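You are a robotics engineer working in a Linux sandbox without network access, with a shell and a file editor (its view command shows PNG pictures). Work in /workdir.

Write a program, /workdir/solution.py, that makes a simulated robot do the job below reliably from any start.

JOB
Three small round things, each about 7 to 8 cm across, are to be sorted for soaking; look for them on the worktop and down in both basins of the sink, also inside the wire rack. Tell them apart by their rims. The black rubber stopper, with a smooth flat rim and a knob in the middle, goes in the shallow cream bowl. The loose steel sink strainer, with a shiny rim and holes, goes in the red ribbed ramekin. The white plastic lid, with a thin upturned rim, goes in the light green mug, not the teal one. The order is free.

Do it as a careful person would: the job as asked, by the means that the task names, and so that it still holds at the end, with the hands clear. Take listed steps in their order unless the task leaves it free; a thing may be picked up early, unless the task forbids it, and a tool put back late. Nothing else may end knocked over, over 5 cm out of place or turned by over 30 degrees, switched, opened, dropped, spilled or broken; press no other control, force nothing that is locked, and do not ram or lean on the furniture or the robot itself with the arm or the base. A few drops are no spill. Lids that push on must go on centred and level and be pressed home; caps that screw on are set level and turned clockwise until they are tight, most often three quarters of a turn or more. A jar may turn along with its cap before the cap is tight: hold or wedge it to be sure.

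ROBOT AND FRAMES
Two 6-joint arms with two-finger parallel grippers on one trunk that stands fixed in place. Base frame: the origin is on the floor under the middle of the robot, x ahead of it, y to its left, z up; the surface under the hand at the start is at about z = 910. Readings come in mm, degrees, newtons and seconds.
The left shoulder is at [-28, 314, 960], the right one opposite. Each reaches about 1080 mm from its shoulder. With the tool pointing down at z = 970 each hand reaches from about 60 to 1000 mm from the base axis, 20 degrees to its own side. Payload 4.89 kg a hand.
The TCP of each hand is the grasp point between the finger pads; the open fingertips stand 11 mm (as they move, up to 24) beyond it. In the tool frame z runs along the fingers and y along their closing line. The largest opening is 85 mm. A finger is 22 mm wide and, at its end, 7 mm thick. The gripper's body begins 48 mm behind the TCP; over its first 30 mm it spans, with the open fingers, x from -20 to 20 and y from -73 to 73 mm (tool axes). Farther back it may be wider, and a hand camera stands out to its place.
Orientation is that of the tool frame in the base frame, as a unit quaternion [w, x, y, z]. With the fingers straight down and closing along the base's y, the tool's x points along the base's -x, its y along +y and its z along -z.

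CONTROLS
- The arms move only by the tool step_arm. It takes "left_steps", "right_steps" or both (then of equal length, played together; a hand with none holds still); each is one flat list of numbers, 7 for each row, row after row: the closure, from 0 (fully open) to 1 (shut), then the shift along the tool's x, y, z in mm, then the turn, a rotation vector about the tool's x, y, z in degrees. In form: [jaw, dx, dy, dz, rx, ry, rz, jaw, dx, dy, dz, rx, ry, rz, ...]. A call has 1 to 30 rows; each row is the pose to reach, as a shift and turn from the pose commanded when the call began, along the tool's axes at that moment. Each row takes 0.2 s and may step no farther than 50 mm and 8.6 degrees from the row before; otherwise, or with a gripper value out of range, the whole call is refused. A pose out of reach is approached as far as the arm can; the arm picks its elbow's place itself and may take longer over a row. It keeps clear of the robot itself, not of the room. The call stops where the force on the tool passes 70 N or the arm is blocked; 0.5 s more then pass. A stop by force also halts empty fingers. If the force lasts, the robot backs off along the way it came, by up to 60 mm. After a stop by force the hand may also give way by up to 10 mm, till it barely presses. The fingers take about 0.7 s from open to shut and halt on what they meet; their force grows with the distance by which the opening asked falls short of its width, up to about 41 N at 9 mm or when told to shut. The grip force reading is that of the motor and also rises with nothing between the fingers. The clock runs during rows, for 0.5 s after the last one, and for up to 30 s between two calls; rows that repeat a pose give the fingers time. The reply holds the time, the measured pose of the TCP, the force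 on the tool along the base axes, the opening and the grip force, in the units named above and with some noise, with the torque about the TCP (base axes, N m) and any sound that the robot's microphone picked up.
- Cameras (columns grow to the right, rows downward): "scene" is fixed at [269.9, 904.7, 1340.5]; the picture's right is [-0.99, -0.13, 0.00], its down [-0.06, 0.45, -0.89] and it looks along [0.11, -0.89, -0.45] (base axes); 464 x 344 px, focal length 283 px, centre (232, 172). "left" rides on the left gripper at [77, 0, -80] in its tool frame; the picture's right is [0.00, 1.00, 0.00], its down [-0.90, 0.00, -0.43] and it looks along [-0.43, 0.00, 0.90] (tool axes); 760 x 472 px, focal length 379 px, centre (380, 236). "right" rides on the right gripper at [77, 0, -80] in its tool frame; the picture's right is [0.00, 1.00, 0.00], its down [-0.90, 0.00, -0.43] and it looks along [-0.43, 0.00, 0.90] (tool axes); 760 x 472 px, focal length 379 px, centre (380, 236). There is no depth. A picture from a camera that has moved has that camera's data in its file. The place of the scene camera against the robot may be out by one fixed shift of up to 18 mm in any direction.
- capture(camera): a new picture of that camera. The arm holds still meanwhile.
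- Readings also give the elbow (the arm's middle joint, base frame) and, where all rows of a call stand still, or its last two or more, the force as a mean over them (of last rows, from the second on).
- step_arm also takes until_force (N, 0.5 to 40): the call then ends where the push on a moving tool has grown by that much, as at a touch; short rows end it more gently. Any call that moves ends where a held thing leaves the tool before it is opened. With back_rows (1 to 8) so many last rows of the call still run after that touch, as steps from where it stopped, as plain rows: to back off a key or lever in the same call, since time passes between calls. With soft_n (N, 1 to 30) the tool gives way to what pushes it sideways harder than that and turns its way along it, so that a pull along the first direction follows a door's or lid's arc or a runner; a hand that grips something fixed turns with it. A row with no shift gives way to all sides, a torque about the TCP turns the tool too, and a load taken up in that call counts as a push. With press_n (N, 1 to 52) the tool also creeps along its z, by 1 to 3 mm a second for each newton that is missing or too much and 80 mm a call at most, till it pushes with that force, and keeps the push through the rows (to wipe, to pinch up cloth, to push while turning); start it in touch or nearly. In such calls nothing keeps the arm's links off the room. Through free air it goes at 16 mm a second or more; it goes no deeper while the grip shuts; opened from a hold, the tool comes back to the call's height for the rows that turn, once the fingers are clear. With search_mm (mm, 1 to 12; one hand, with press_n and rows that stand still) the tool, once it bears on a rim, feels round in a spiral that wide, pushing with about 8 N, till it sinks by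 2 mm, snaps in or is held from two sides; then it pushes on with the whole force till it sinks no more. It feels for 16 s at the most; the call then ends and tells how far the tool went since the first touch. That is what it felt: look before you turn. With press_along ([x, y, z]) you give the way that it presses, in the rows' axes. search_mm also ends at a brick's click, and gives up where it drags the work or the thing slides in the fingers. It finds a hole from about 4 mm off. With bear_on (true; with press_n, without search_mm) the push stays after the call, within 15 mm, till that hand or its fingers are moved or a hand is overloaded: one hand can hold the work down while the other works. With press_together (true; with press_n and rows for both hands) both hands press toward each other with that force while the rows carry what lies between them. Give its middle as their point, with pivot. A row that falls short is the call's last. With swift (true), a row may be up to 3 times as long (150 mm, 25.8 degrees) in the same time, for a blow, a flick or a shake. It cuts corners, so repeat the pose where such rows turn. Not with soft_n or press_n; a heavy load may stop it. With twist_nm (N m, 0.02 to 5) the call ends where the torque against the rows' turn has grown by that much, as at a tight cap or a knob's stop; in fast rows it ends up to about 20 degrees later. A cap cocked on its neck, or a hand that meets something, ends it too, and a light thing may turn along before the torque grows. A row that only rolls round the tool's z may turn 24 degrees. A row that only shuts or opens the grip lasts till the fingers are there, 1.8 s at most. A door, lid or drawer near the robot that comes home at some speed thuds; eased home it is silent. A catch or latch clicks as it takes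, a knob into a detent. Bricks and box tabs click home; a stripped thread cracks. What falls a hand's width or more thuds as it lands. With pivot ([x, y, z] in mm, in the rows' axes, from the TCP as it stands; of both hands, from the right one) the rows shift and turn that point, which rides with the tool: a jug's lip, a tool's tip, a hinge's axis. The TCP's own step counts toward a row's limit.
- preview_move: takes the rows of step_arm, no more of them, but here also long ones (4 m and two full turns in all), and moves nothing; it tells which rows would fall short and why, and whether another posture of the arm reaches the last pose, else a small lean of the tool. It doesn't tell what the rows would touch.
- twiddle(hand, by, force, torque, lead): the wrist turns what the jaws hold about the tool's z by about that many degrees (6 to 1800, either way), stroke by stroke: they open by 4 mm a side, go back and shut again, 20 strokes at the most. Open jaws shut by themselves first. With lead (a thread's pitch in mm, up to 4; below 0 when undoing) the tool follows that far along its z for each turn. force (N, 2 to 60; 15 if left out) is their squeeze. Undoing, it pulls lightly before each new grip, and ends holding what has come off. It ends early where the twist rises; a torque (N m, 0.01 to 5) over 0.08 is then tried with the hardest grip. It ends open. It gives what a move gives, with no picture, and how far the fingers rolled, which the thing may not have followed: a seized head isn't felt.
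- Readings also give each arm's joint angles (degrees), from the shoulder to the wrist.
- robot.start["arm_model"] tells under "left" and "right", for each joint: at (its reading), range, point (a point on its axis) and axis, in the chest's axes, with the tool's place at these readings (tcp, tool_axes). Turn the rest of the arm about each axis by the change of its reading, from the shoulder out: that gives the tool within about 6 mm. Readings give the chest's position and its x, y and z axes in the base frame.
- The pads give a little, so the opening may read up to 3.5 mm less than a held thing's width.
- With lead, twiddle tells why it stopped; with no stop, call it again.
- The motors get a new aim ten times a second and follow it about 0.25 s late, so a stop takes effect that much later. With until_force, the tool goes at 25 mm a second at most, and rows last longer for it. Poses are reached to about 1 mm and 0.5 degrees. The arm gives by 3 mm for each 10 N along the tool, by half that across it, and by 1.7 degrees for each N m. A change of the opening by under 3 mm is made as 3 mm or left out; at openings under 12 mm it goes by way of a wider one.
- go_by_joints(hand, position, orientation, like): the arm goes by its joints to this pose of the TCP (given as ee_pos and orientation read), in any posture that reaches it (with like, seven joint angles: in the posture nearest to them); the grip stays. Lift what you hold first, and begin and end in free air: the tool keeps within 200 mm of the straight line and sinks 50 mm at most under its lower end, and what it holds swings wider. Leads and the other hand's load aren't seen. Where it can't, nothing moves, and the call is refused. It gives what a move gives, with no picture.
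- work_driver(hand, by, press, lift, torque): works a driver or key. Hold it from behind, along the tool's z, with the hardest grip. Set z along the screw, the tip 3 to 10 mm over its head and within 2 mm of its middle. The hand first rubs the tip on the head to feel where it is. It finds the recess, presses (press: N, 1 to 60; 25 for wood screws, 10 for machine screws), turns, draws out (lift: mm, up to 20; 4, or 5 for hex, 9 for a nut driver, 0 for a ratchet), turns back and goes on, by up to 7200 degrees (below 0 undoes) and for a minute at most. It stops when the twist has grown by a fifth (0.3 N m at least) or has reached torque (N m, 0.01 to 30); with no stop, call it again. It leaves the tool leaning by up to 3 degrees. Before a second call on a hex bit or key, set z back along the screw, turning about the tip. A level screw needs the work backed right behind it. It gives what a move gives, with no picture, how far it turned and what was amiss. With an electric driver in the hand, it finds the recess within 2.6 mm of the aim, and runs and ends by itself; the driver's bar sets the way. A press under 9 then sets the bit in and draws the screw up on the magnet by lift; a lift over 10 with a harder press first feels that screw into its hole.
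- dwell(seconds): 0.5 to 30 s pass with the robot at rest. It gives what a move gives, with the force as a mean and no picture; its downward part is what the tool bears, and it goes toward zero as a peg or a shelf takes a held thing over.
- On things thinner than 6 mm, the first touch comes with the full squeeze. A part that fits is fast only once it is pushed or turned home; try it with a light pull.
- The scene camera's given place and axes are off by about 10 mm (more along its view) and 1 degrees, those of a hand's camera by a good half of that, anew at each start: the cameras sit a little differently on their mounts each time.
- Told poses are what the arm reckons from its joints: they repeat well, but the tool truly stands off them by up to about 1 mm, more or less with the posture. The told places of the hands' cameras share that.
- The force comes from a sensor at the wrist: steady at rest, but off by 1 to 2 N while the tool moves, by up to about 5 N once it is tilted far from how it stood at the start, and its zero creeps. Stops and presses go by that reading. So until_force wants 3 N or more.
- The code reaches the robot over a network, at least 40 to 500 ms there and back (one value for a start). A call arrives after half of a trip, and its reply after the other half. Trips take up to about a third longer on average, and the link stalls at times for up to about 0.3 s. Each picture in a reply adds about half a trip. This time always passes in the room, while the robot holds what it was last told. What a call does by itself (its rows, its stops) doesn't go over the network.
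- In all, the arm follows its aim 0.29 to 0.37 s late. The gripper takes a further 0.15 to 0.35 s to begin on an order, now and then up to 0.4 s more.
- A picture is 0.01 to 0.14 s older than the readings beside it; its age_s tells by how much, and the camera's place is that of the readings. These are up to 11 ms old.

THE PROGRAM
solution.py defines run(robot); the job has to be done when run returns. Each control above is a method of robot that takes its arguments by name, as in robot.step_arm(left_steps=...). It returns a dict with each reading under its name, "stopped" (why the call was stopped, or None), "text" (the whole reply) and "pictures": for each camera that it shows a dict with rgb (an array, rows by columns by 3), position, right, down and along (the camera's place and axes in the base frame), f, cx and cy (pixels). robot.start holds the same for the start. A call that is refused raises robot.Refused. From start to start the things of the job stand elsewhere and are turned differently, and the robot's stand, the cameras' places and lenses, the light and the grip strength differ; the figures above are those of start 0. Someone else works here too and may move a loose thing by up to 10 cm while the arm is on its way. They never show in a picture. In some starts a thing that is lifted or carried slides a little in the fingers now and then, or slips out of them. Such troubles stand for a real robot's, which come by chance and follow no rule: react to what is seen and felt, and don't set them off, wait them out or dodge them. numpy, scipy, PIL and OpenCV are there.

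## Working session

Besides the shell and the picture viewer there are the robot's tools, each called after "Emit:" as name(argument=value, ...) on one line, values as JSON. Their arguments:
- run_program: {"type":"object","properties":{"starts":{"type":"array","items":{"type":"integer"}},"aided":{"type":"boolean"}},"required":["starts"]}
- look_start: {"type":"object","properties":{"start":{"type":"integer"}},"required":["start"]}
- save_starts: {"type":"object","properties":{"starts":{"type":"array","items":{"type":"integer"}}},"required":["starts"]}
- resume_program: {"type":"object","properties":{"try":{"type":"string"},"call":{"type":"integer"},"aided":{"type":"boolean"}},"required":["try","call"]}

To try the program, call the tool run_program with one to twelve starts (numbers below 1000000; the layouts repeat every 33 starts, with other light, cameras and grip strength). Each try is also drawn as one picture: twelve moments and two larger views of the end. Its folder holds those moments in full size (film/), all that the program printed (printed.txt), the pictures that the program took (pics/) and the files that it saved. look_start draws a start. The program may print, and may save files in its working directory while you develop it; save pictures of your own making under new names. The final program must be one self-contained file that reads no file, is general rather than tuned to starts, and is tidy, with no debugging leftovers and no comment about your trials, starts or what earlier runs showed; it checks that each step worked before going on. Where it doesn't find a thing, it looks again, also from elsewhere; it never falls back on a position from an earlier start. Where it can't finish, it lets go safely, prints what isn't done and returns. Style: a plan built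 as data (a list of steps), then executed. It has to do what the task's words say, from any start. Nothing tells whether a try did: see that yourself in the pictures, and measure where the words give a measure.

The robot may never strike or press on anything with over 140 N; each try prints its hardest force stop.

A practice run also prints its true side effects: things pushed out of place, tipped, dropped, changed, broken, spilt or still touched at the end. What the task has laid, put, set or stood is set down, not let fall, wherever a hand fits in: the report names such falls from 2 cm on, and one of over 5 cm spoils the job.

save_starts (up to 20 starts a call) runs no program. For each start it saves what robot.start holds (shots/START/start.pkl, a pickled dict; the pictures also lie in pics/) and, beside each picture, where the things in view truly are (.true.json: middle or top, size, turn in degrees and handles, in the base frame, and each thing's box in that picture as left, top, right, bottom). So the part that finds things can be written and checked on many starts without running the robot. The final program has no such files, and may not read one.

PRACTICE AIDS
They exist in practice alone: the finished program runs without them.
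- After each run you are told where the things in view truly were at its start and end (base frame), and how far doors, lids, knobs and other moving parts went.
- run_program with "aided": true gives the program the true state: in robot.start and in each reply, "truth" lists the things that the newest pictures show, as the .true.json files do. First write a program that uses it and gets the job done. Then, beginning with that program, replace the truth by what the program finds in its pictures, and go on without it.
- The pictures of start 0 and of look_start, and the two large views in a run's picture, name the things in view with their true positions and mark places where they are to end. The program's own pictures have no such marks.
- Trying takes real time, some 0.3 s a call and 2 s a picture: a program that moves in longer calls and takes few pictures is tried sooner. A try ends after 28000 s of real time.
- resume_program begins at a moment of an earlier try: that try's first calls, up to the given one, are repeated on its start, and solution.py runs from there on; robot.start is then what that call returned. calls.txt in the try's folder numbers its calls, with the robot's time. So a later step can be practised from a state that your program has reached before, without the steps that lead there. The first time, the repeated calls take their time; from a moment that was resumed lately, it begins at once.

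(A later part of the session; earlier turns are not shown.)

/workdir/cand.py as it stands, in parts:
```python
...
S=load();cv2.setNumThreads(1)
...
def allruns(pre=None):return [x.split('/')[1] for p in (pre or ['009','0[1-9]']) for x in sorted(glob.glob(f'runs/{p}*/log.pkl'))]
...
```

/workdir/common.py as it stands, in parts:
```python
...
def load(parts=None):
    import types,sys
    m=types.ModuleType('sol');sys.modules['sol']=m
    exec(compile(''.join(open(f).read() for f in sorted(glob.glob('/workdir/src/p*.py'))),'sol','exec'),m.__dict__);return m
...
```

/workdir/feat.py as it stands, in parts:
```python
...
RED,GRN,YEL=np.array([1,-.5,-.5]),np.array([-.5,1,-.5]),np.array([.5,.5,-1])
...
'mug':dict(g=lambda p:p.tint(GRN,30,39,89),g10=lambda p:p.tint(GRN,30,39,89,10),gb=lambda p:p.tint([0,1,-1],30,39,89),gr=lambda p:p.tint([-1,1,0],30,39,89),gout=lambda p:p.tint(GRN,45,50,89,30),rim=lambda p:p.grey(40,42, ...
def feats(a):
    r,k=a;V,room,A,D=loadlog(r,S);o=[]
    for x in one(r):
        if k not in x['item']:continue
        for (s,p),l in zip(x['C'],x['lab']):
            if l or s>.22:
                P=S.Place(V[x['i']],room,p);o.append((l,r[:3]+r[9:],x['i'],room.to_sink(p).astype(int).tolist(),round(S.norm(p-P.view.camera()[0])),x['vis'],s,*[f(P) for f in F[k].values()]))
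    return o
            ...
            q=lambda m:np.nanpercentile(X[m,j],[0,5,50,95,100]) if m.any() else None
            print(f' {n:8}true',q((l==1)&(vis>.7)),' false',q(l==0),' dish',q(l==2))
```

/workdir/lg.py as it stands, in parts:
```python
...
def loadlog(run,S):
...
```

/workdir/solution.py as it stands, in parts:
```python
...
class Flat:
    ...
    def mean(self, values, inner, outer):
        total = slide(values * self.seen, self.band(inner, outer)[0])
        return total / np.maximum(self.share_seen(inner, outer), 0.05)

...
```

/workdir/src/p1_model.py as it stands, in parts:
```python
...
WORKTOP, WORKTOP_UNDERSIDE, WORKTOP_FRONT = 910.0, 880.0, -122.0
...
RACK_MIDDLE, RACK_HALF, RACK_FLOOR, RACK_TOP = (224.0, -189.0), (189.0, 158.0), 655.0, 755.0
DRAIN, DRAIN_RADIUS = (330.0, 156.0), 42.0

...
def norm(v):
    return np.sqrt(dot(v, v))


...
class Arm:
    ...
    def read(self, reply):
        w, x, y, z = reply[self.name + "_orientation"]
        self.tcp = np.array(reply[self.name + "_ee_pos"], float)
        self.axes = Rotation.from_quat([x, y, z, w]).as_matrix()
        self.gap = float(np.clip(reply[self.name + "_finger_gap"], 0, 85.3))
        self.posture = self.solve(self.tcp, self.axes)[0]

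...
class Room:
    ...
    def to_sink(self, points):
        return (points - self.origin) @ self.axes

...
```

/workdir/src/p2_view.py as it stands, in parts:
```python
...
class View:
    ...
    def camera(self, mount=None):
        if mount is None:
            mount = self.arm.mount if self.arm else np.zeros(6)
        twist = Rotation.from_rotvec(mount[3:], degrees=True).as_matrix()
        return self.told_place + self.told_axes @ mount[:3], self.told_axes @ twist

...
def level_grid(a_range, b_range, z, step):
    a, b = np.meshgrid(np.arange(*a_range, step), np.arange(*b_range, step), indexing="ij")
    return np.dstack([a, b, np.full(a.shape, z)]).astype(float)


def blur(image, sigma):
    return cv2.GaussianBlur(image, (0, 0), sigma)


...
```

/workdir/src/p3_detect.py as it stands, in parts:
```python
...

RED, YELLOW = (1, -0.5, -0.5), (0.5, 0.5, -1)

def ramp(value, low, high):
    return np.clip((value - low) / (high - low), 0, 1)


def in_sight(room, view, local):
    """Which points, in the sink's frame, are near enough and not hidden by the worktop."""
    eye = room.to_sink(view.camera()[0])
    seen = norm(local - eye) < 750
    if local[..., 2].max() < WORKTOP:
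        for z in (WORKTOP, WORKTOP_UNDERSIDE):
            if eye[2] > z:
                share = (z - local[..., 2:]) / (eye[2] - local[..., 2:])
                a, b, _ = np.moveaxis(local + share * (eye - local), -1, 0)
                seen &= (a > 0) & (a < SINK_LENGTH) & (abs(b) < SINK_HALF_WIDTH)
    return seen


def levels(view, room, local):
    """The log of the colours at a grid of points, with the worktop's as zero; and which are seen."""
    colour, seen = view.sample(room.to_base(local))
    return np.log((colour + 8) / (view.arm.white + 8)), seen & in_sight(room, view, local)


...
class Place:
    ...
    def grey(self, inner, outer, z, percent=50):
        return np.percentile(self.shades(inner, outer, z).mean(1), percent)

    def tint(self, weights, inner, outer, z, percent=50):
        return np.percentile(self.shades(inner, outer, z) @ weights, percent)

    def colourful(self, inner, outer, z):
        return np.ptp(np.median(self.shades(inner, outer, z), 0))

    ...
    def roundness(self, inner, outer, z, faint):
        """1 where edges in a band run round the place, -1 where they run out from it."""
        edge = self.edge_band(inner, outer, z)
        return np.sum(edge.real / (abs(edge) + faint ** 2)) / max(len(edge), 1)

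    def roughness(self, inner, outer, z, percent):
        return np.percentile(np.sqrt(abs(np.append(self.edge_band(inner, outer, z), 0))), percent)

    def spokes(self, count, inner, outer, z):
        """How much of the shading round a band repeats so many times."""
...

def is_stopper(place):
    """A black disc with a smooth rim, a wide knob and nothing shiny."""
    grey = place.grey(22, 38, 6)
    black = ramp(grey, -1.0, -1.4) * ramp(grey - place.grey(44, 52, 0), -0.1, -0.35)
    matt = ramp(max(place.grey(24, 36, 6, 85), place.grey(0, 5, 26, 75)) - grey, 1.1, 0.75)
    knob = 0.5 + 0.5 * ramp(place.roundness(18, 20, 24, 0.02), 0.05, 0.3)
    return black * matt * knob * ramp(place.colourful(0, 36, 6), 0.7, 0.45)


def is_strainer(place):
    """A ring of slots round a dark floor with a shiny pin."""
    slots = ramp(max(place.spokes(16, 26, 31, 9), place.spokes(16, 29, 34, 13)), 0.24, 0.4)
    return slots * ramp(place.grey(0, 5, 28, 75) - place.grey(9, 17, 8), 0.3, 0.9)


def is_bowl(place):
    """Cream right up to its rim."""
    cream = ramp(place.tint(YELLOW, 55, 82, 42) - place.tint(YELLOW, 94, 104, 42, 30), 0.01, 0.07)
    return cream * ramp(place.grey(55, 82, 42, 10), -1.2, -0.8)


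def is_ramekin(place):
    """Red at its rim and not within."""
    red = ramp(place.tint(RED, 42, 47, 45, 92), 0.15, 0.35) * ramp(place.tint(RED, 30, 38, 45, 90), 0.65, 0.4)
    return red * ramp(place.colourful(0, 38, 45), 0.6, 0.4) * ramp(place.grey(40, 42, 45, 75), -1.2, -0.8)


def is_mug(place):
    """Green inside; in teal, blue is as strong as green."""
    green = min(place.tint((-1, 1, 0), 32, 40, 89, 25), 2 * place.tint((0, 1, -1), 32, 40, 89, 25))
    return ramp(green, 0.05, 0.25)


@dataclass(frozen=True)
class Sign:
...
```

View /workdir/v/a.png

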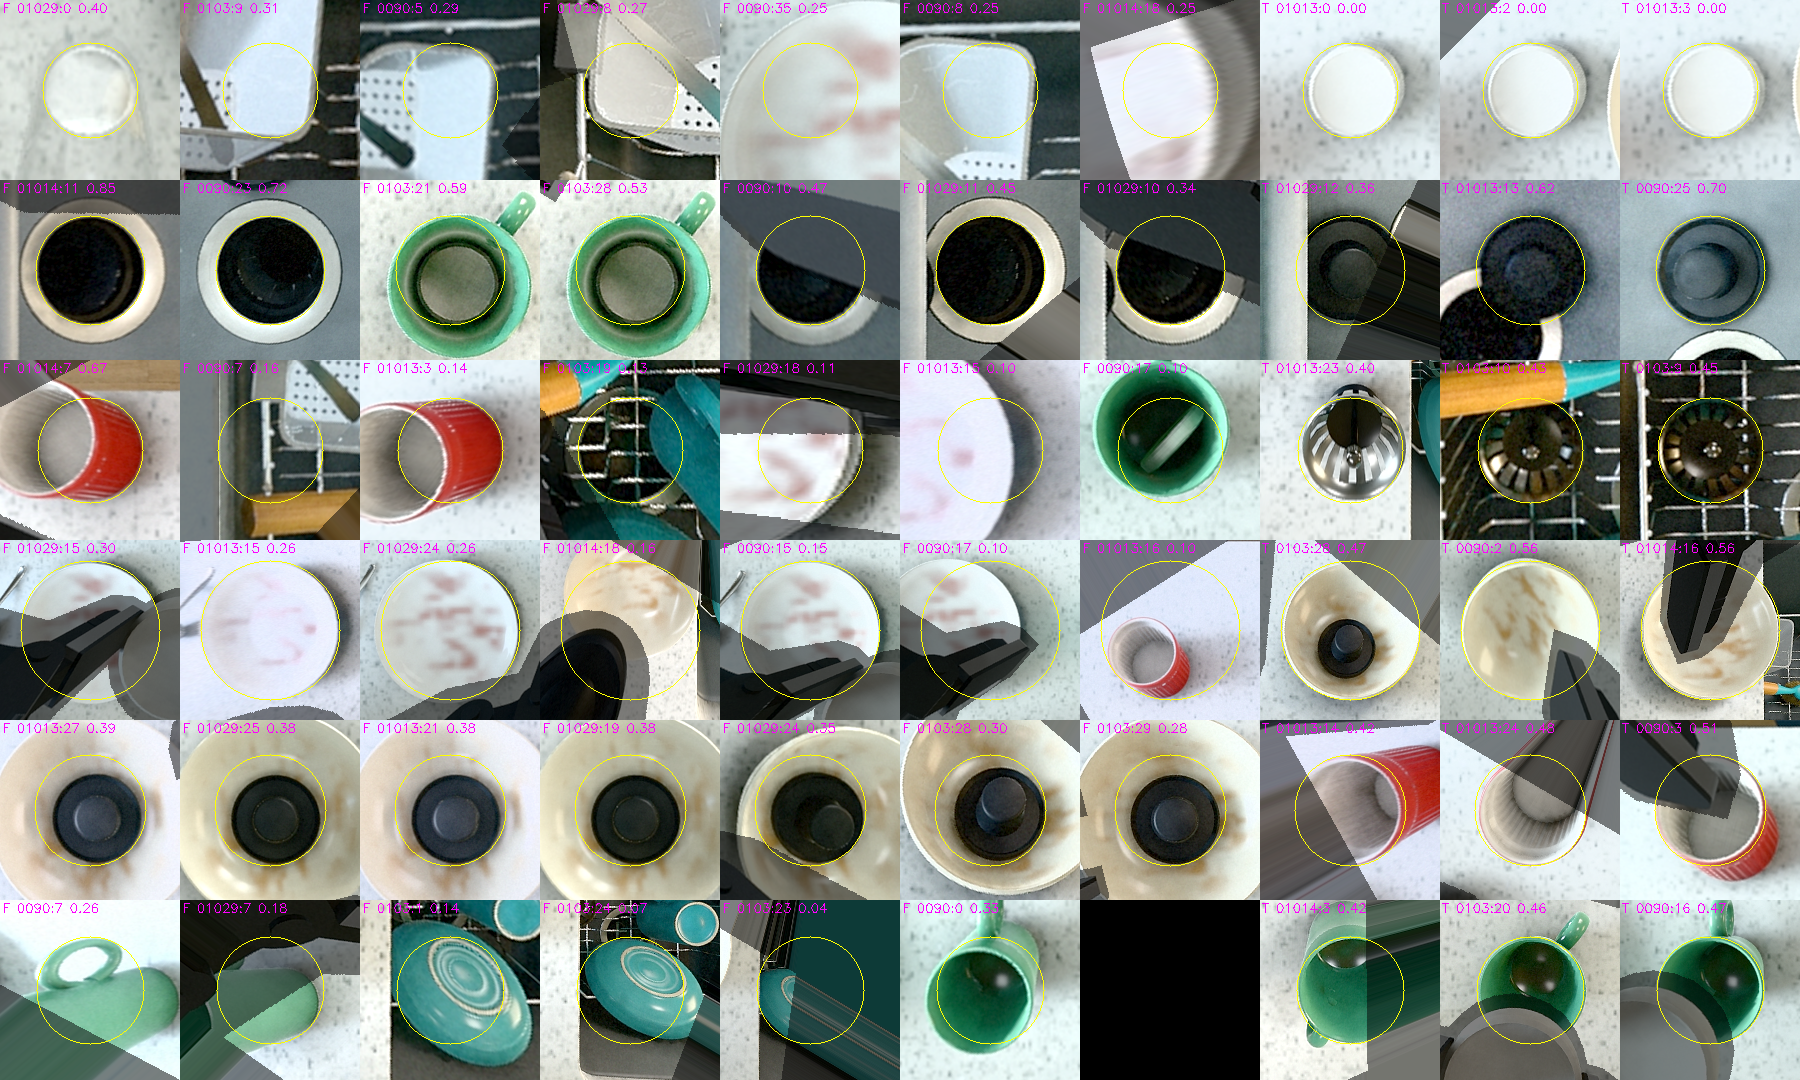

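```bash
cd /workdir && python3 - <<'E'
s=open('src/p3_detect.py').read()
s=s.replace("if local[..., 2].max() < WORKTOP:","if local[..., 2].max() < WORKTOP_UNDERSIDE:")
s=s.replace("RED, YELLOW = (1, -0.5, -0.5), (0.5, 0.5, -1)","RED, YELLOW, GREEN = (1, -1.6, 0.6), (0.5, 0.5, -1), (-0.5, 1, -0.5)")
open('src/p3_detect.py','w').write(s)
s=open('feat.py').read()
a,b=s.index('RED,GRN'),s.index('def feats')
s=s[:a]+'''RED,GRN,YEL=S.RED,S.GREEN,S.YELLOW
F={'stopper':dict(test=S.is_stopper,grey=lambda p:p.grey(22,38,6),ring=lambda p:p.grey(45,53,0)-p.grey(59,67,0),ring25=lambda p:p.grey(45,53,0,25)-p.grey(59,67,0),knob=lambda p:p.roundness(18,20,24,.02),knob2=lambda p:p.roundness(18,20,24,.06),green=lambda p:p.tint(GRN,28,38,6),col=lambda p:p.colourful(28,38,6),kb=lambda p:p.grey(0,16,24)-p.grey(37,40,6)),
'strainer':dict(test=S.is_strainer,pin=lambda p:p.grey(0,5,28,75)-p.grey(9,17,8,70),kr=lambda p:p.roughness(2,6,27,75),floor=lambda p:p.grey(9,17,8),red=lambda p:p.tint(RED,20,38,15,75)),
'ramekin':dict(test=S.is_ramekin,r92=lambda p:p.tint(RED,42,47,45,92),r80=lambda p:p.tint(RED,42,47,45,80),rin=lambda p:p.tint(RED,30,38,45,90),col=lambda p:p.colourful(0,38,45)),
'bowl':dict(test=S.is_bowl,yel=lambda p:p.tint(YEL,55,82,42),gb=lambda p:p.tint((0,1,-1),55,82,42),gbo=lambda p:p.tint((0,1,-1),55,82,42)-p.tint((0,1,-1),94,104,42,30))}
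'''+s[b:]
s=s.replace("' false',q(l==0)","' false',q((l==0)&(X[:,0]*X[:,1]>.15))")
open('feat.py','w').write(s)
E
python3 feat.py stopper,strainer,ramekin,bowl; python3 - <<'E'
import pickle,numpy as np
np.set_printoptions(precision=2,suppress=True,linewidth=200)
for o in pickle.load(open('/workdir/cache/f_stopper.pk','rb')):
    if o[6]*o[7]>.3 and o[0]==0 or o[0]==1 and o[10]>.2:print(o[0:5],np.array(o[5:]))
E
```

```text
== stopper
 rim     true [0.188 0.205 0.732 0.928 0.931]  false [0.22  0.24  0.448 0.988 1.02 ]  dish [0.155 0.185 0.229 0.896 0.951]
 test    true [0.   0.55 1.   1.   1.  ]  false [0.247 0.388 0.653 1.    1.   ]  dish [0. 0. 0. 1. 1.]
 grey    true [-2.886 -2.852 -2.164 -1.829 -1.726]  false [-3.276 -3.167 -1.981 -1.262 -1.199]  dish [-2.542 -2.459 -1.934 -1.453 -0.219]
 ring    true [-0.543 -0.433 -0.137 -0.046  0.037]  false [-1.198 -0.807 -0.101  0.836  0.982]  dish [-0.383 -0.358 -0.191 -0.039  0.204]
 ring25  true [-1.425 -1.329 -0.385 -0.164 -0.132]  false [-1.667 -1.274 -0.845  0.726  0.927]  dish [-2.396 -2.1   -1.701 -0.314  0.146]
 knob    true [0.072 0.091 0.52  0.694 0.779]  false [-0.094 -0.017  0.177  0.388  0.45 ]  dish [-0.422 -0.025  0.176  0.611  0.685]
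 knob2   true [0.054 0.069 0.433 0.586 0.688]  false [-0.102 -0.011  0.16   0.322  0.34 ]  dish [-0.242 -0.014  0.173  0.509  0.602]
 green   true [-0.006  0.003  0.077  0.139  0.149]  false [-0.503 -0.013  0.079  0.41   0.575]  dish [-0.008  0.021  0.052  0.121  0.143]
 col     true [0.037 0.076 0.148 0.274 0.332]  false [0.03  0.048 0.202 0.715 1.294]  dish [0.014 0.072 0.173 0.291 0.629]
 kb      true [-0.222 -0.114  0.499  1.096  1.262]  false [-1.213 -0.608  0.033  0.592  0.716]  dish [-1.881 -1.613 -0.944  0.89   1.018]
== strainer
 rim     true [0.204 0.379 0.543 0.646 0.667]  false [0.244 0.244 0.276 0.627 0.675]  dish [0.15  0.152 0.211 0.486 0.529]
 test    true [0.114 0.904 1.    1.    1.   ]  false [0.35  0.473 0.713 1.    1.   ]  dish [0. 0. 0. 1. 1.]
 pin     true [0.799 1.04  1.464 1.885 2.181]  false [-0.139  0.077  0.673  1.349  1.939]  dish [-1.604 -1.049 -0.121  1.541  1.599]
 kr      true [0.362 0.385 0.475 0.622 0.65 ]  false [0.07  0.149 0.422 0.653 0.775]  dish [0.    0.054 0.242 0.558 0.576]
 floor   true [-2.878 -2.837 -2.655 -2.207 -1.885]  false [-2.631 -2.5   -1.866 -1.211 -1.197]  dish [-2.937 -2.899 -2.491 -1.293 -1.18 ]
 red     true [-0.154 -0.102 -0.034  0.008  0.02 ]  false [-0.234 -0.165 -0.051  1.5    1.569]  dish [-0.059 -0.046 -0.006  1.267  1.636]
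== ramekin
 rim     true [0.156 0.177 0.517 0.727 0.815]  false None  dish None
 test    true [0. 0. 1. 1. 1.]  false None  dish None
 r92     true [0.156 0.184 1.125 1.444 1.516]  false None  dish None
 r80     true [0.027 0.031 0.676 1.162 1.362]  false None  dish None
 rin     true [0.01  0.018 0.059 1.247 1.41 ]  false None  dish None
 col     true [0.027 0.059 0.169 0.362 0.421]  false None  dish None
== bowl
 rim     true [0.158 0.181 0.609 0.815 0.837]  false [0.22  0.221 0.244 0.327 0.526]  dish None
 test    true [0.786 1.    1.    1.    1.   ]  false [0.433 0.745 1.    1.    1.   ]  dish None
 yel     true [0.138 0.148 0.186 0.298 0.319]  false [-0.036 -0.013  0.183  0.294  0.313]  dish None
 gb      true [0.113 0.12  0.148 0.231 0.248]  false [-0.044 -0.029  0.148  0.229  0.243]  dish None
 gbo     true [0.111 0.119 0.149 0.238 0.257]  false [0.    0.025 0.14  0.23  0.248]  dish None
(0, '0090', 10, [325, 148, 638], 624) [ 1.    0.47  1.   -3.18  0.08  0.01  0.3   0.27  0.02  0.1   0.33]
(0, '0090', 13, [326, 154, 638], 497) [ 1.    1.    0.5  -3.28  0.93  0.86 -0.06 -0.02 -0.03  0.13  0.07]
(0, '0090', 18, [321, 150, 638], 368) [ 1.    0.7   0.9  -3.11  0.26 -0.06  0.25  0.24  0.02  0.03  0.11]
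(0, '0090', 19, [321, 150, 638], 368) [ 1.    0.7   0.68 -3.11  0.26 -0.06  0.14  0.16  0.01  0.03  0.11]
(0, '0090', 20, [321, 150, 638], 368) [ 1.    0.71  0.86 -3.11  0.29 -0.05  0.23  0.21  0.01  0.03  0.07]
(0, '0090', 21, [321, 150, 638], 369) [ 1.    0.71  1.   -3.14  0.3  -0.09  0.32  0.28  0.01  0.13  0.18]
(0, '0090', 22, [325, 152, 638], 298) [ 1.    0.94  0.71 -2.74  0.61  0.56  0.16  0.15  0.13  0.22 -0.05]
(0, '0090', 23, [325, 157, 638], 286) [ 1.    0.98  0.74 -3.11  0.53  0.48  0.17  0.11  0.07  0.19  0.41]
(0, '0090', 24, [325, 157, 638], 283) [ 1.    0.98  0.5  -3.11  0.55  0.51  0.01  0.02  0.08  0.19  0.31]
(0, '0090', 25, [324, 157, 638], 294) [ 1.    0.99  0.51 -3.11  0.48  0.44  0.07  0.06  0.07  0.19  0.53]
(0, '0090', 27, [323, 150, 638], 317) [ 1.    0.88  0.39 -3.17  0.56  0.44  0.08  0.07  0.05  0.1   0.72]
(0, '01013', 8, [331, 147, 637], 588) [ 1.    0.79  0.5  -3.17  0.65 -0.34  0.03  0.01  0.03  0.09  0.12]
(0, '01013', 11, [333, 147, 637], 571) [ 1.    0.76  0.52 -3.17  0.53 -0.29  0.06  0.04  0.03  0.09  0.06]
(0, '01013', 13, [331, 151, 637], 486) [ 1.    0.79  0.53 -3.15  0.92  0.66  0.06  0.04  0.03  0.04  0.  ]
(0, '01013', 16, [272, -839, 909], 354) [ 0.    0.53  1.   -1.52 -0.67 -1.08  0.36  0.25  0.36  0.52  0.69]
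(0, '01013', 17, [330, 150, 637], 277) [ 1.    0.81  0.5  -3.06  0.85  0.08 -0.02 -0.01  0.03  0.09 -0.01]
(0, '01013', 18, [330, 150, 637], 276) [ 1.    0.99  0.5  -3.07  0.78  0.74 -0.01 -0.01  0.03  0.09  0.03]
(0, '01013', 19, [331, 151, 637], 267) [ 1.    0.95  0.5  -3.06  0.89  0.84 -0.02 -0.01  0.03  0.09  0.04]
(0, '01013', 26, [272, -839, 909], 355) [ 0.    0.54  1.   -1.54 -0.67 -1.06  0.39  0.27  0.35  0.51  0.69]
(0, '01013', 26, [282, -848, 909], 357) [ 0.    0.39  0.85 -1.35 -0.7  -1.1   0.28  0.25  0.36  0.52  0.2 ]
(0, '01014', 11, [328, 144, 638], 579) [ 0.    1.01  0.85 -3.1   0.52  0.3   0.22  0.19 -0.01  0.03  0.3 ]
(0, '01014', 13, [324, 154, 638], 492) [ 1.    1.02  0.5  -3.04  0.82  0.77  0.    0.    0.01  0.11  0.04]
(0, '01014', 17, [327, 149, 638], 224) [ 1.    0.5   1.   -3.03  0.74  0.62  0.36  0.27  0.    0.11  0.18]
(0, '01029', 10, [327, 144, 638], 611) [ 1.    0.48  0.7  -3.17  0.1  -0.22  0.15  0.13  0.03  0.1   0.21]
(0, '01029', 11, [331, 145, 638], 574) [ 1.    0.8   0.57 -3.17  0.46  0.26  0.08  0.08  0.03  0.1   0.23]
(0, '01029', 13, [330, 152, 638], 487) [ 1.    0.89  0.36 -2.92  0.76  0.71 -0.   -0.01  0.12  0.16  0.03]
(0, '01029', 17, [331, 151, 638], 234) [ 1.    0.62  0.5  -3.13  0.98  0.93  0.    0.    0.04  0.1   0.34]
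(0, '0103', 13, [327, 153, 638], 519) [ 1.    0.99  0.5  -3.22  0.69  0.56  0.04  0.03 -0.    0.12  0.02]
(0, '0103', 21, [489, -611, 910], 367) [ 0.    0.59  1.   -1.49 -0.41 -0.94  0.33  0.26  0.29  0.4  -0.1 ]
(0, '0103', 21, [498, -600, 910], 367) [ 0.    0.59  0.58 -1.89 -0.81 -0.97  0.09  0.03  0.46  0.66  0.37]
(0, '0103', 21, [512, -604, 910], 367) [ 0.    0.58  0.84 -1.66 -0.49 -0.84  0.22  0.21  0.39  0.41  0.16]
(0, '0103', 21, [506, -590, 910], 368) [ 0.    0.4   0.95 -1.54 -0.57 -1.04  0.28  0.28  0.41  0.37 -0.03]
(0, '0103', 22, [325, 154, 638], 352) [ 1.    0.91  0.4  -3.26  0.44  0.33 -0.   -0.01 -0.02  0.09  0.47]
(0, '0103', 28, [499, -601, 910], 367) [ 0.    0.59  0.66 -1.92 -0.8  -0.97  0.13  0.03  0.44  0.64  0.37]
(0, '0103', 28, [489, -610, 910], 367) [ 0.    0.58  0.91 -1.5  -0.44 -0.9   0.27  0.21  0.28  0.36 -0.  ]
(0, '0103', 28, [512, -605, 910], 367) [ 0.    0.53  0.85 -1.66 -0.49 -0.87  0.22  0.23  0.38  0.39  0.12]
(0, '0103', 28, [506, -590, 910], 368) [ 0.    0.41  0.98 -1.57 -0.56 -1.04  0.29  0.29  0.42  0.36  0.  ]
```

```bash
cd /workdir && python3 - <<'E'
s=open('src/p3_detect.py').read()
a,b=s.index('def is_stopper'),s.index('def is_mug')
s=s[:a]+'''def is_stopper(place):
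    """A black disc with a smooth rim and nothing shiny; only its knob tells it from the drain."""
    grey, round_about = place.grey(22, 38, 6), place.grey(45, 53, 0)
    black = ramp(grey, -1.0, -1.4) * ramp(grey - round_about, -0.1, -0.35)
    black *= ramp(place.tint(GREEN, 28, 38, 6), 0.27, 0.18) * ramp(place.colourful(0, 36, 6), 0.7, 0.45)
    matt = ramp(max(place.grey(24, 36, 6, 85), place.grey(0, 5, 26, 75)) - grey, 1.1, 0.75)
    knob = place.roundness(18, 20, 24, 0.02)
    a, b, z = place.room.to_sink(place.foot)
    if z < RACK_FLOOR - 1 and (np.hypot(a - DRAIN[0], b - DRAIN[1]) < 16
                               or round_about > place.grey(59, 67, 0) + 0.2):
        return black * matt * ramp(knob, 0.38, 0.5)
    return black * matt * (0.6 + 0.4 * ramp(knob, 0.05, 0.3))


def is_strainer(place):
    """A ring of slots round a dark floor with a shiny pin."""
    slots = ramp(max(place.spokes(16, 26, 31, 9), place.spokes(16, 29, 34, 13)), 0.24, 0.4)
    pin = ramp(place.grey(0, 5, 28, 75) - place.grey(9, 17, 8, 70), 0.3, 0.8)
    return slots * pin * ramp(place.tint(RED, 20, 38, 15, 75), 0.6, 0.3)


def is_bowl(place):
    """Cream right up to its rim."""
    cream = ramp(place.tint(YELLOW, 55, 82, 42) - place.tint(YELLOW, 94, 104, 42, 30), 0.03, 0.08)
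    return cream * ramp(place.grey(55, 82, 42, 10), -1.2, -0.8)


def is_ramekin(place):
    """Red at its rim and not within."""
    red = ramp(place.tint(RED, 42, 47, 45, 92), 0.15, 0.35) * ramp(place.tint(RED, 30, 38, 45, 90), 0.65, 0.4)
    return red * ramp(place.colourful(0, 38, 45), 0.7, 0.5)


'''+s[b:]
s=s.replace("(0.5, 0.5, -1), (-0.5","(0, 1, -1), (-0.5")
s=s.replace("place.tint((0, 1, -1), 32","place.tint(YELLOW, 32")
open('src/p3_detect.py','w').write(s)
s=open('src/p1_model.py').read()
s=s.replace("DRAIN, DRAIN_RADIUS = (330.0, 156.0), 42.0","DRAIN = (327.0, 151.0)")
open('src/p1_model.py','w').write(s)
E
rm cache/*.pkl; python3 ev.py lid,stopper,strainer,bowl,ramekin,mug
cat > ins.py <<'E'
from cand import *
np.set_printoptions(precision=2,suppress=True,linewidth=200)
ims=[]
for r in allruns(sys.argv[1:]):
    V,room,A,D=loadlog(r,S)
    for v in V:
        for th,d,z,R in((S.LID,S.MUG,15,30),(S.STOPPER,S.BOWL,15,70),(S.STRAINER,S.RAMEKIN,40,38)):
            p=v.F.get(d.name)
            if p is None:continue
            e=v.camera()[0]-p
            if S.norm(e[:2])>.2*e[2]:continue
            t=v.F.get(th.name);ins=t is not None and S.norm((t-p)[:2])<d.radius-10 and t[2]<945
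            g=S.level_grid((-R,R+1),(-R,R+1),z,1);lv,seen=S.levels(v,room,room.to_sink(p)+g);seen&=S.norm(g[...,:2])<R
            if seen.sum()<.6*3.14*R*R:continue
            lv=S.blur(lv,1.5)[seen]
            print(d.name,ins,r[9:],v.index,'grey',np.percentile(lv.mean(1),[10,30,50,70,85,92]),'red',np.percentile(lv[:,0],[10,30,50,70,85,92]))
E
python3 ins.py | sort
```

```text
time 275
== plastic lid
  near 7 score [0.74 0.75 0.78 0.83] err [0.8 1.1 1.3] low [('0103', 19, 0.74), ('01013', 14, 0.75), ('0090', 14, 0.76), ('0090', 2, 0.78)]
  far 18 score [0.57 0.6  0.75 0.83] err [1.2 2.3 2.5] low [('0103', 7, 0.57), ('0090', 4, 0.59), ('0090', 6, 0.61), ('0090', 7, 0.65)]
  partnear 1 score [0.5 0.5 0.5 0.5] err [0.6 0.6 0.6] low [('01014', 6, 0.5)]
  survey best [('0103', 0.75), ('01029', 0.77), ('01013', 0.79), ('0090', 0.81), ('01014', 0.91)]
  false [('01029', 0, 0.4, 'T0.00', [429, -773, 910], 544), ('0103', 9, 0.31, 'T0.00', [85, -238, 655], 356), ('0090', 5, 0.29, 'T0.00', [83, -239, 655], 535), ('01013', 7, 0.28, 'T0.00', [7, -697, 909], 144), ('01029', 8, 0.27, 'T0.00', [95, -354, 655], 356), ('0090', 35, 0.25, 'T0.00', [239, -1165, 910], 302), ('0090', 8, 0.25, 'T0.00', [29, -280, 655], 495)]
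== sink stopper
  near 18 score [0.7  0.73 0.8  0.92] err [1.  2.1 2.4] low [('0090', 25, 0.7), ('0090', 23, 0.72), ('01013', 17, 0.73), ('01029', 17, 0.73)]
  far 7 score [0.   0.   0.79 0.89] err [1.5 2.3 2.6] low [('0090', 10, 0), ('01029', 11, 0), ('01013', 13, 0.62), ('01029', 13, 0.79)]
  survey best [('01013', 0.65), ('01029', 0.79), ('01014', 0.81), ('0090', 0.86), ('0103', 0.93)]
  false [('01014', 7, 0.29, 'T0.00', [-67, -726, 910], 979), ('01013', 26, 0.28, 'T0.00', [68, -988, 909], 311), ('0090', 5, 0.24, 'T0.00', [31, -326, 655], 442), ('0103', 19, 0.23, 'T0.00', [-55, -609, 910], 921), ('0103', 11, 0.22, 'T0.00', [378, -331, 655], 623), ('01014', 6, 0.2, 'T0.00', [293, -281, 655], 462), ('01013', 12, 0.2, 'T0.00', [126, -214, 654], 427)]
== sink strainer
  near 9 score [0.4  0.56 0.63 0.66] err [1.  2.6 2.9] low [('01013', 23, 0.4), ('0103', 25, 0.6), ('01014', 20, 0.6), ('01014', 21, 0.61)]
  far 25 score [0.43 0.5  0.55 0.6 ] err [1.5 2.5 3.4] low [('0103', 10, 0.43), ('0103', 9, 0.45), ('0103', 11, 0.5), ('01029', 10, 0.5)]
  survey best [('01013', 0.57), ('0103', 0.58), ('01014', 0.6), ('01029', 0.6), ('0090', 0.61)]
  false [('0090', 7, 0.16, 'T0.00', [157, -339, 655], 117)]
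== cream bowl
  near 6 score [0.69 0.72 0.79 0.83] err [0.9 2.2 2.8] low [('01014', 25, 0.69), ('01014', 19, 0.76), ('01029', 25, 0.77), ('01013', 21, 0.81)]
  far 17 score [0.54 0.66 0.74 0.81] err [1.6 3.  4. ] low [('01029', 6, 0.54), ('0103', 4, 0.65), ('01013', 6, 0.68), ('01014', 1, 0.68)]
  partnear 7 score [0.26 0.29 0.35 0.72] err [2.2 3.2 4.2] low [('01014', 18, 0.26), ('01029', 18, 0.31), ('01013', 20, 0.31), ('0103', 23, 0.35)]
  survey best [('01029', 0.71), ('0090', 0.76), ('01013', 0.81), ('0103', 0.82), ('01014', 0.83)]
  false [('01014', 18, 0.16, 'T0.26', [227, -486, 910], 49), ('01029', 24, 0.16, 'T0.20', [340, -644, 910], 17)]
== red ramekin
  near 10 score [0.53 0.53 0.58 0.62] err [1.2 2.6 2.9] low [('0090', 36, 0.53), ('0090', 34, 0.53), ('01029', 26, 0.54), ('01029', 23, 0.56)]
  far 11 score [0.38 0.58 0.69 0.78] err [2.5 3.6 4.1] low [('0090', 6, 0.38), ('01013', 26, 0.58), ('01013', 0, 0.62), ('01014', 6, 0.63)]
  partnear 9 score [0.29 0.31 0.42 0.58] err [1.4 3.4 3.4] low [('0090', 33, 0.29), ('0090', 14, 0.31), ('0103', 26, 0.35), ('0103', 19, 0.4)]
  survey best [('01029', 0.65), ('01013', 0.66), ('0090', 0.68), ('01014', 0.76), ('0103', 0.81)]
  false []
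== light green mug
  near 3 score [0.69 0.7  0.75 0.76] err [1. 1. 1.] low [('01029', 15, 0.69), ('0090', 15, 0.75), ('01014', 15, 0.77)]
  far 18 score [0.68 0.69 0.76 0.81] err [1.6 2.7 3.8] low [('0103', 17, 0.68), ('01013', 26, 0.68), ('01013', 16, 0.69), ('0103', 15, 0.71)]
  partnear 3 score [0.46 0.46 0.47 0.56] err [2.4 2.5 2.6] low [('0103', 20, 0.46), ('0090', 16, 0.47), ('01013', 15, 0.58)]
  survey best [('0103', 0.57), ('0090', 0.73), ('01029', 0.76), ('01013', 0.81), ('01014', 0.92)]
  false [('0090', 7, 0.26, 'T0.00', [219, -803, 910], 88), ('01029', 7, 0.18, 'T0.00', [131, -806, 910], 93), ('0103', 1, 0.14, 'T0.00', [240, -393, 910], 335)]
cream bowl False 13 20 grey [-0.48 -0.33 -0.27 -0.14 -0.02  0.04] red [-0.32 -0.23 -0.18 -0.07  0.02  0.07]
cream bowl False 3 23 grey [-0.71 -0.55 -0.47 -0.39 -0.23 -0.1 ] red [-0.45 -0.36 -0.29 -0.23 -0.13 -0.02]
cream bowl True 13 21 grey [-2.02 -1.51 -0.42 -0.22 -0.07  0.02] red [-2.19 -1.61 -0.29 -0.12  0.    0.06]
cream bowl True 13 27 grey [-2.05 -1.48 -0.42 -0.22 -0.03  0.08] red [-2.24 -1.6  -0.28 -0.11  0.04  0.12]
cream bowl True 14 19 grey [-2.33 -1.75 -0.43 -0.28 -0.16 -0.09] red [-2.45 -1.81 -0.3  -0.21 -0.08 -0.  ]
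cream bowl True 14 25 grey [-2.15 -1.59 -0.33 -0.18 -0.06  0.01] red [-2.26 -1.66 -0.2  -0.11  0.02  0.1 ]
cream bowl True 29 19 grey [-2.43 -2.06 -0.49 -0.29 -0.18 -0.11] red [-2.47 -2.07 -0.35 -0.2  -0.07  0.  ]
cream bowl True 29 25 grey [-2.49 -2.11 -0.56 -0.37 -0.25 -0.18] red [-2.52 -2.15 -0.42 -0.27 -0.15 -0.07]
cream bowl True 3 24 grey [-2.52 -1.86 -0.6  -0.41 -0.27 -0.13] red [-2.52 -1.87 -0.39 -0.24 -0.14 -0.03]
cream bowl True 3 29 grey [-2.58 -1.93 -0.69 -0.49 -0.35 -0.19] red [-2.57 -1.94 -0.48 -0.32 -0.22 -0.1 ]
light green mug False 0 15 grey [-2.87 -2.77 -2.7  -2.55 -2.34 -1.98] red [-3.15 -3.06 -2.95 -2.83 -2.58 -2.12]
light green mug False 29 15 grey [-2.58 -2.38 -2.22 -2.04 -1.75 -1.41] red [-2.87 -2.64 -2.43 -2.25 -1.91 -1.5 ]
light green mug False 3 15 grey [-2.84 -2.71 -2.65 -2.48 -2.04 -1.54] red [-3.04 -2.67 -2.54 -2.37 -1.93 -1.43]
light green mug False 3 16 grey [-2.88 -2.74 -2.64 -2.54 -2.22 -1.77] red [-3.08 -2.76 -2.53 -2.37 -2.13 -1.69]
light green mug False 3 17 grey [-2.88 -2.77 -2.7  -2.56 -2.14 -1.68] red [-3.   -2.8  -2.62 -2.41 -2.02 -1.6 ]
light green mug True 0 17 grey [-3.08 -3.   -2.92 -2.37 -1.18 -0.79] red [-3.18 -3.12 -3.06 -2.55 -1.34 -0.85]
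light green mug True 0 35 grey [-3.06 -2.96 -2.86 -2.26 -1.11 -0.73] red [-3.17 -3.12 -3.05 -2.47 -1.24 -0.78]
light green mug True 13 16 grey [-1.9  -1.21 -0.99 -0.89 -0.82 -0.8 ] red [-2.13 -1.26 -1.02 -0.91 -0.85 -0.82]
light green mug True 13 26 grey [-1.91 -1.26 -1.05 -0.95 -0.87 -0.84] red [-2.12 -1.31 -1.08 -0.97 -0.9  -0.87]
light green mug True 14 16 grey [-1.5  -1.08 -0.84 -0.71 -0.6  -0.54] red [-1.58 -1.13 -0.87 -0.74 -0.62 -0.56]
light green mug True 14 24 grey [-1.39 -0.94 -0.72 -0.57 -0.49 -0.43] red [-1.48 -1.   -0.76 -0.6  -0.51 -0.44]
light green mug True 29 16 grey [-1.72 -1.32 -1.26 -1.23 -1.16 -1.05] red [-1.88 -1.43 -1.37 -1.33 -1.25 -1.09]
light green mug True 29 24 grey [-1.65 -1.19 -1.06 -0.99 -0.95 -0.93] red [-1.8  -1.26 -1.11 -1.05 -1.01 -0.98]
light green mug True 3 21 grey [-2.06 -1.64 -1.5  -1.42 -1.33 -1.25] red [-2.   -1.58 -1.44 -1.35 -1.24 -1.15]
light green mug True 3 28 grey [-2.06 -1.66 -1.51 -1.45 -1.39 -1.29] red [-1.99 -1.59 -1.45 -1.39 -1.31 -1.19]
red ramekin False 0 32 grey [-1.16 -0.88 -0.74 -0.64 -0.54 -0.45] red [-1.09 -0.82 -0.69 -0.59 -0.49 -0.39]
red ramekin False 14 22 grey [-0.99 -0.64 -0.49 -0.38 -0.33 -0.31] red [-0.98 -0.62 -0.48 -0.37 -0.32 -0.29]
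red ramekin False 29 22 grey [-0.99 -0.7  -0.57 -0.44 -0.35 -0.32] red [-0.99 -0.68 -0.55 -0.41 -0.33 -0.3 ]
red ramekin False 3 1 grey [-0.78 -0.64 -0.53 -0.47 -0.39 -0.34] red [-0.68 -0.55 -0.44 -0.38 -0.32 -0.27]
red ramekin True 0 34 grey [-2.68 -2.5  -2.13 -1.64 -1.16 -0.68] red [-2.99 -2.71 -2.17 -1.66 -1.13 -0.69]
red ramekin True 0 36 grey [-2.8  -2.63 -2.25 -1.76 -1.23 -0.75] red [-3.05 -2.8  -2.28 -1.79 -1.23 -0.77]
red ramekin True 13 25 grey [-2.53 -2.13 -1.68 -1.32 -0.83 -0.58] red [-2.69 -2.21 -1.71 -1.32 -0.83 -0.55]
red ramekin True 13 28 grey [-2.48 -2.04 -1.63 -1.23 -0.76 -0.5 ] red [-2.64 -2.13 -1.64 -1.23 -0.76 -0.47]
red ramekin True 14 23 grey [-2.74 -2.53 -2.16 -1.84 -1.56 -1.23] red [-2.85 -2.59 -2.15 -1.8  -1.53 -1.22]
red ramekin True 14 26 grey [-2.74 -2.55 -2.2  -1.84 -1.57 -1.32] red [-2.88 -2.63 -2.18 -1.79 -1.54 -1.29]
red ramekin True 29 23 grey [-2.67 -2.48 -2.02 -1.56 -1.16 -0.87] red [-2.8  -2.55 -2.03 -1.64 -1.19 -0.87]
red ramekin True 29 26 grey [-2.7  -2.51 -2.03 -1.63 -1.24 -0.95] red [-2.81 -2.59 -2.14 -1.69 -1.27 -0.96]
red ramekin True 3 27 grey [-2.93 -2.57 -2.03 -1.49 -1.04 -0.7 ] red [-2.92 -2.46 -1.91 -1.41 -0.98 -0.64]
red ramekin True 3 30 grey [-2.87 -2.5  -1.92 -1.43 -0.89 -0.59] red [-2.87 -2.4  -1.8  -1.33 -0.84 -0.54]
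```

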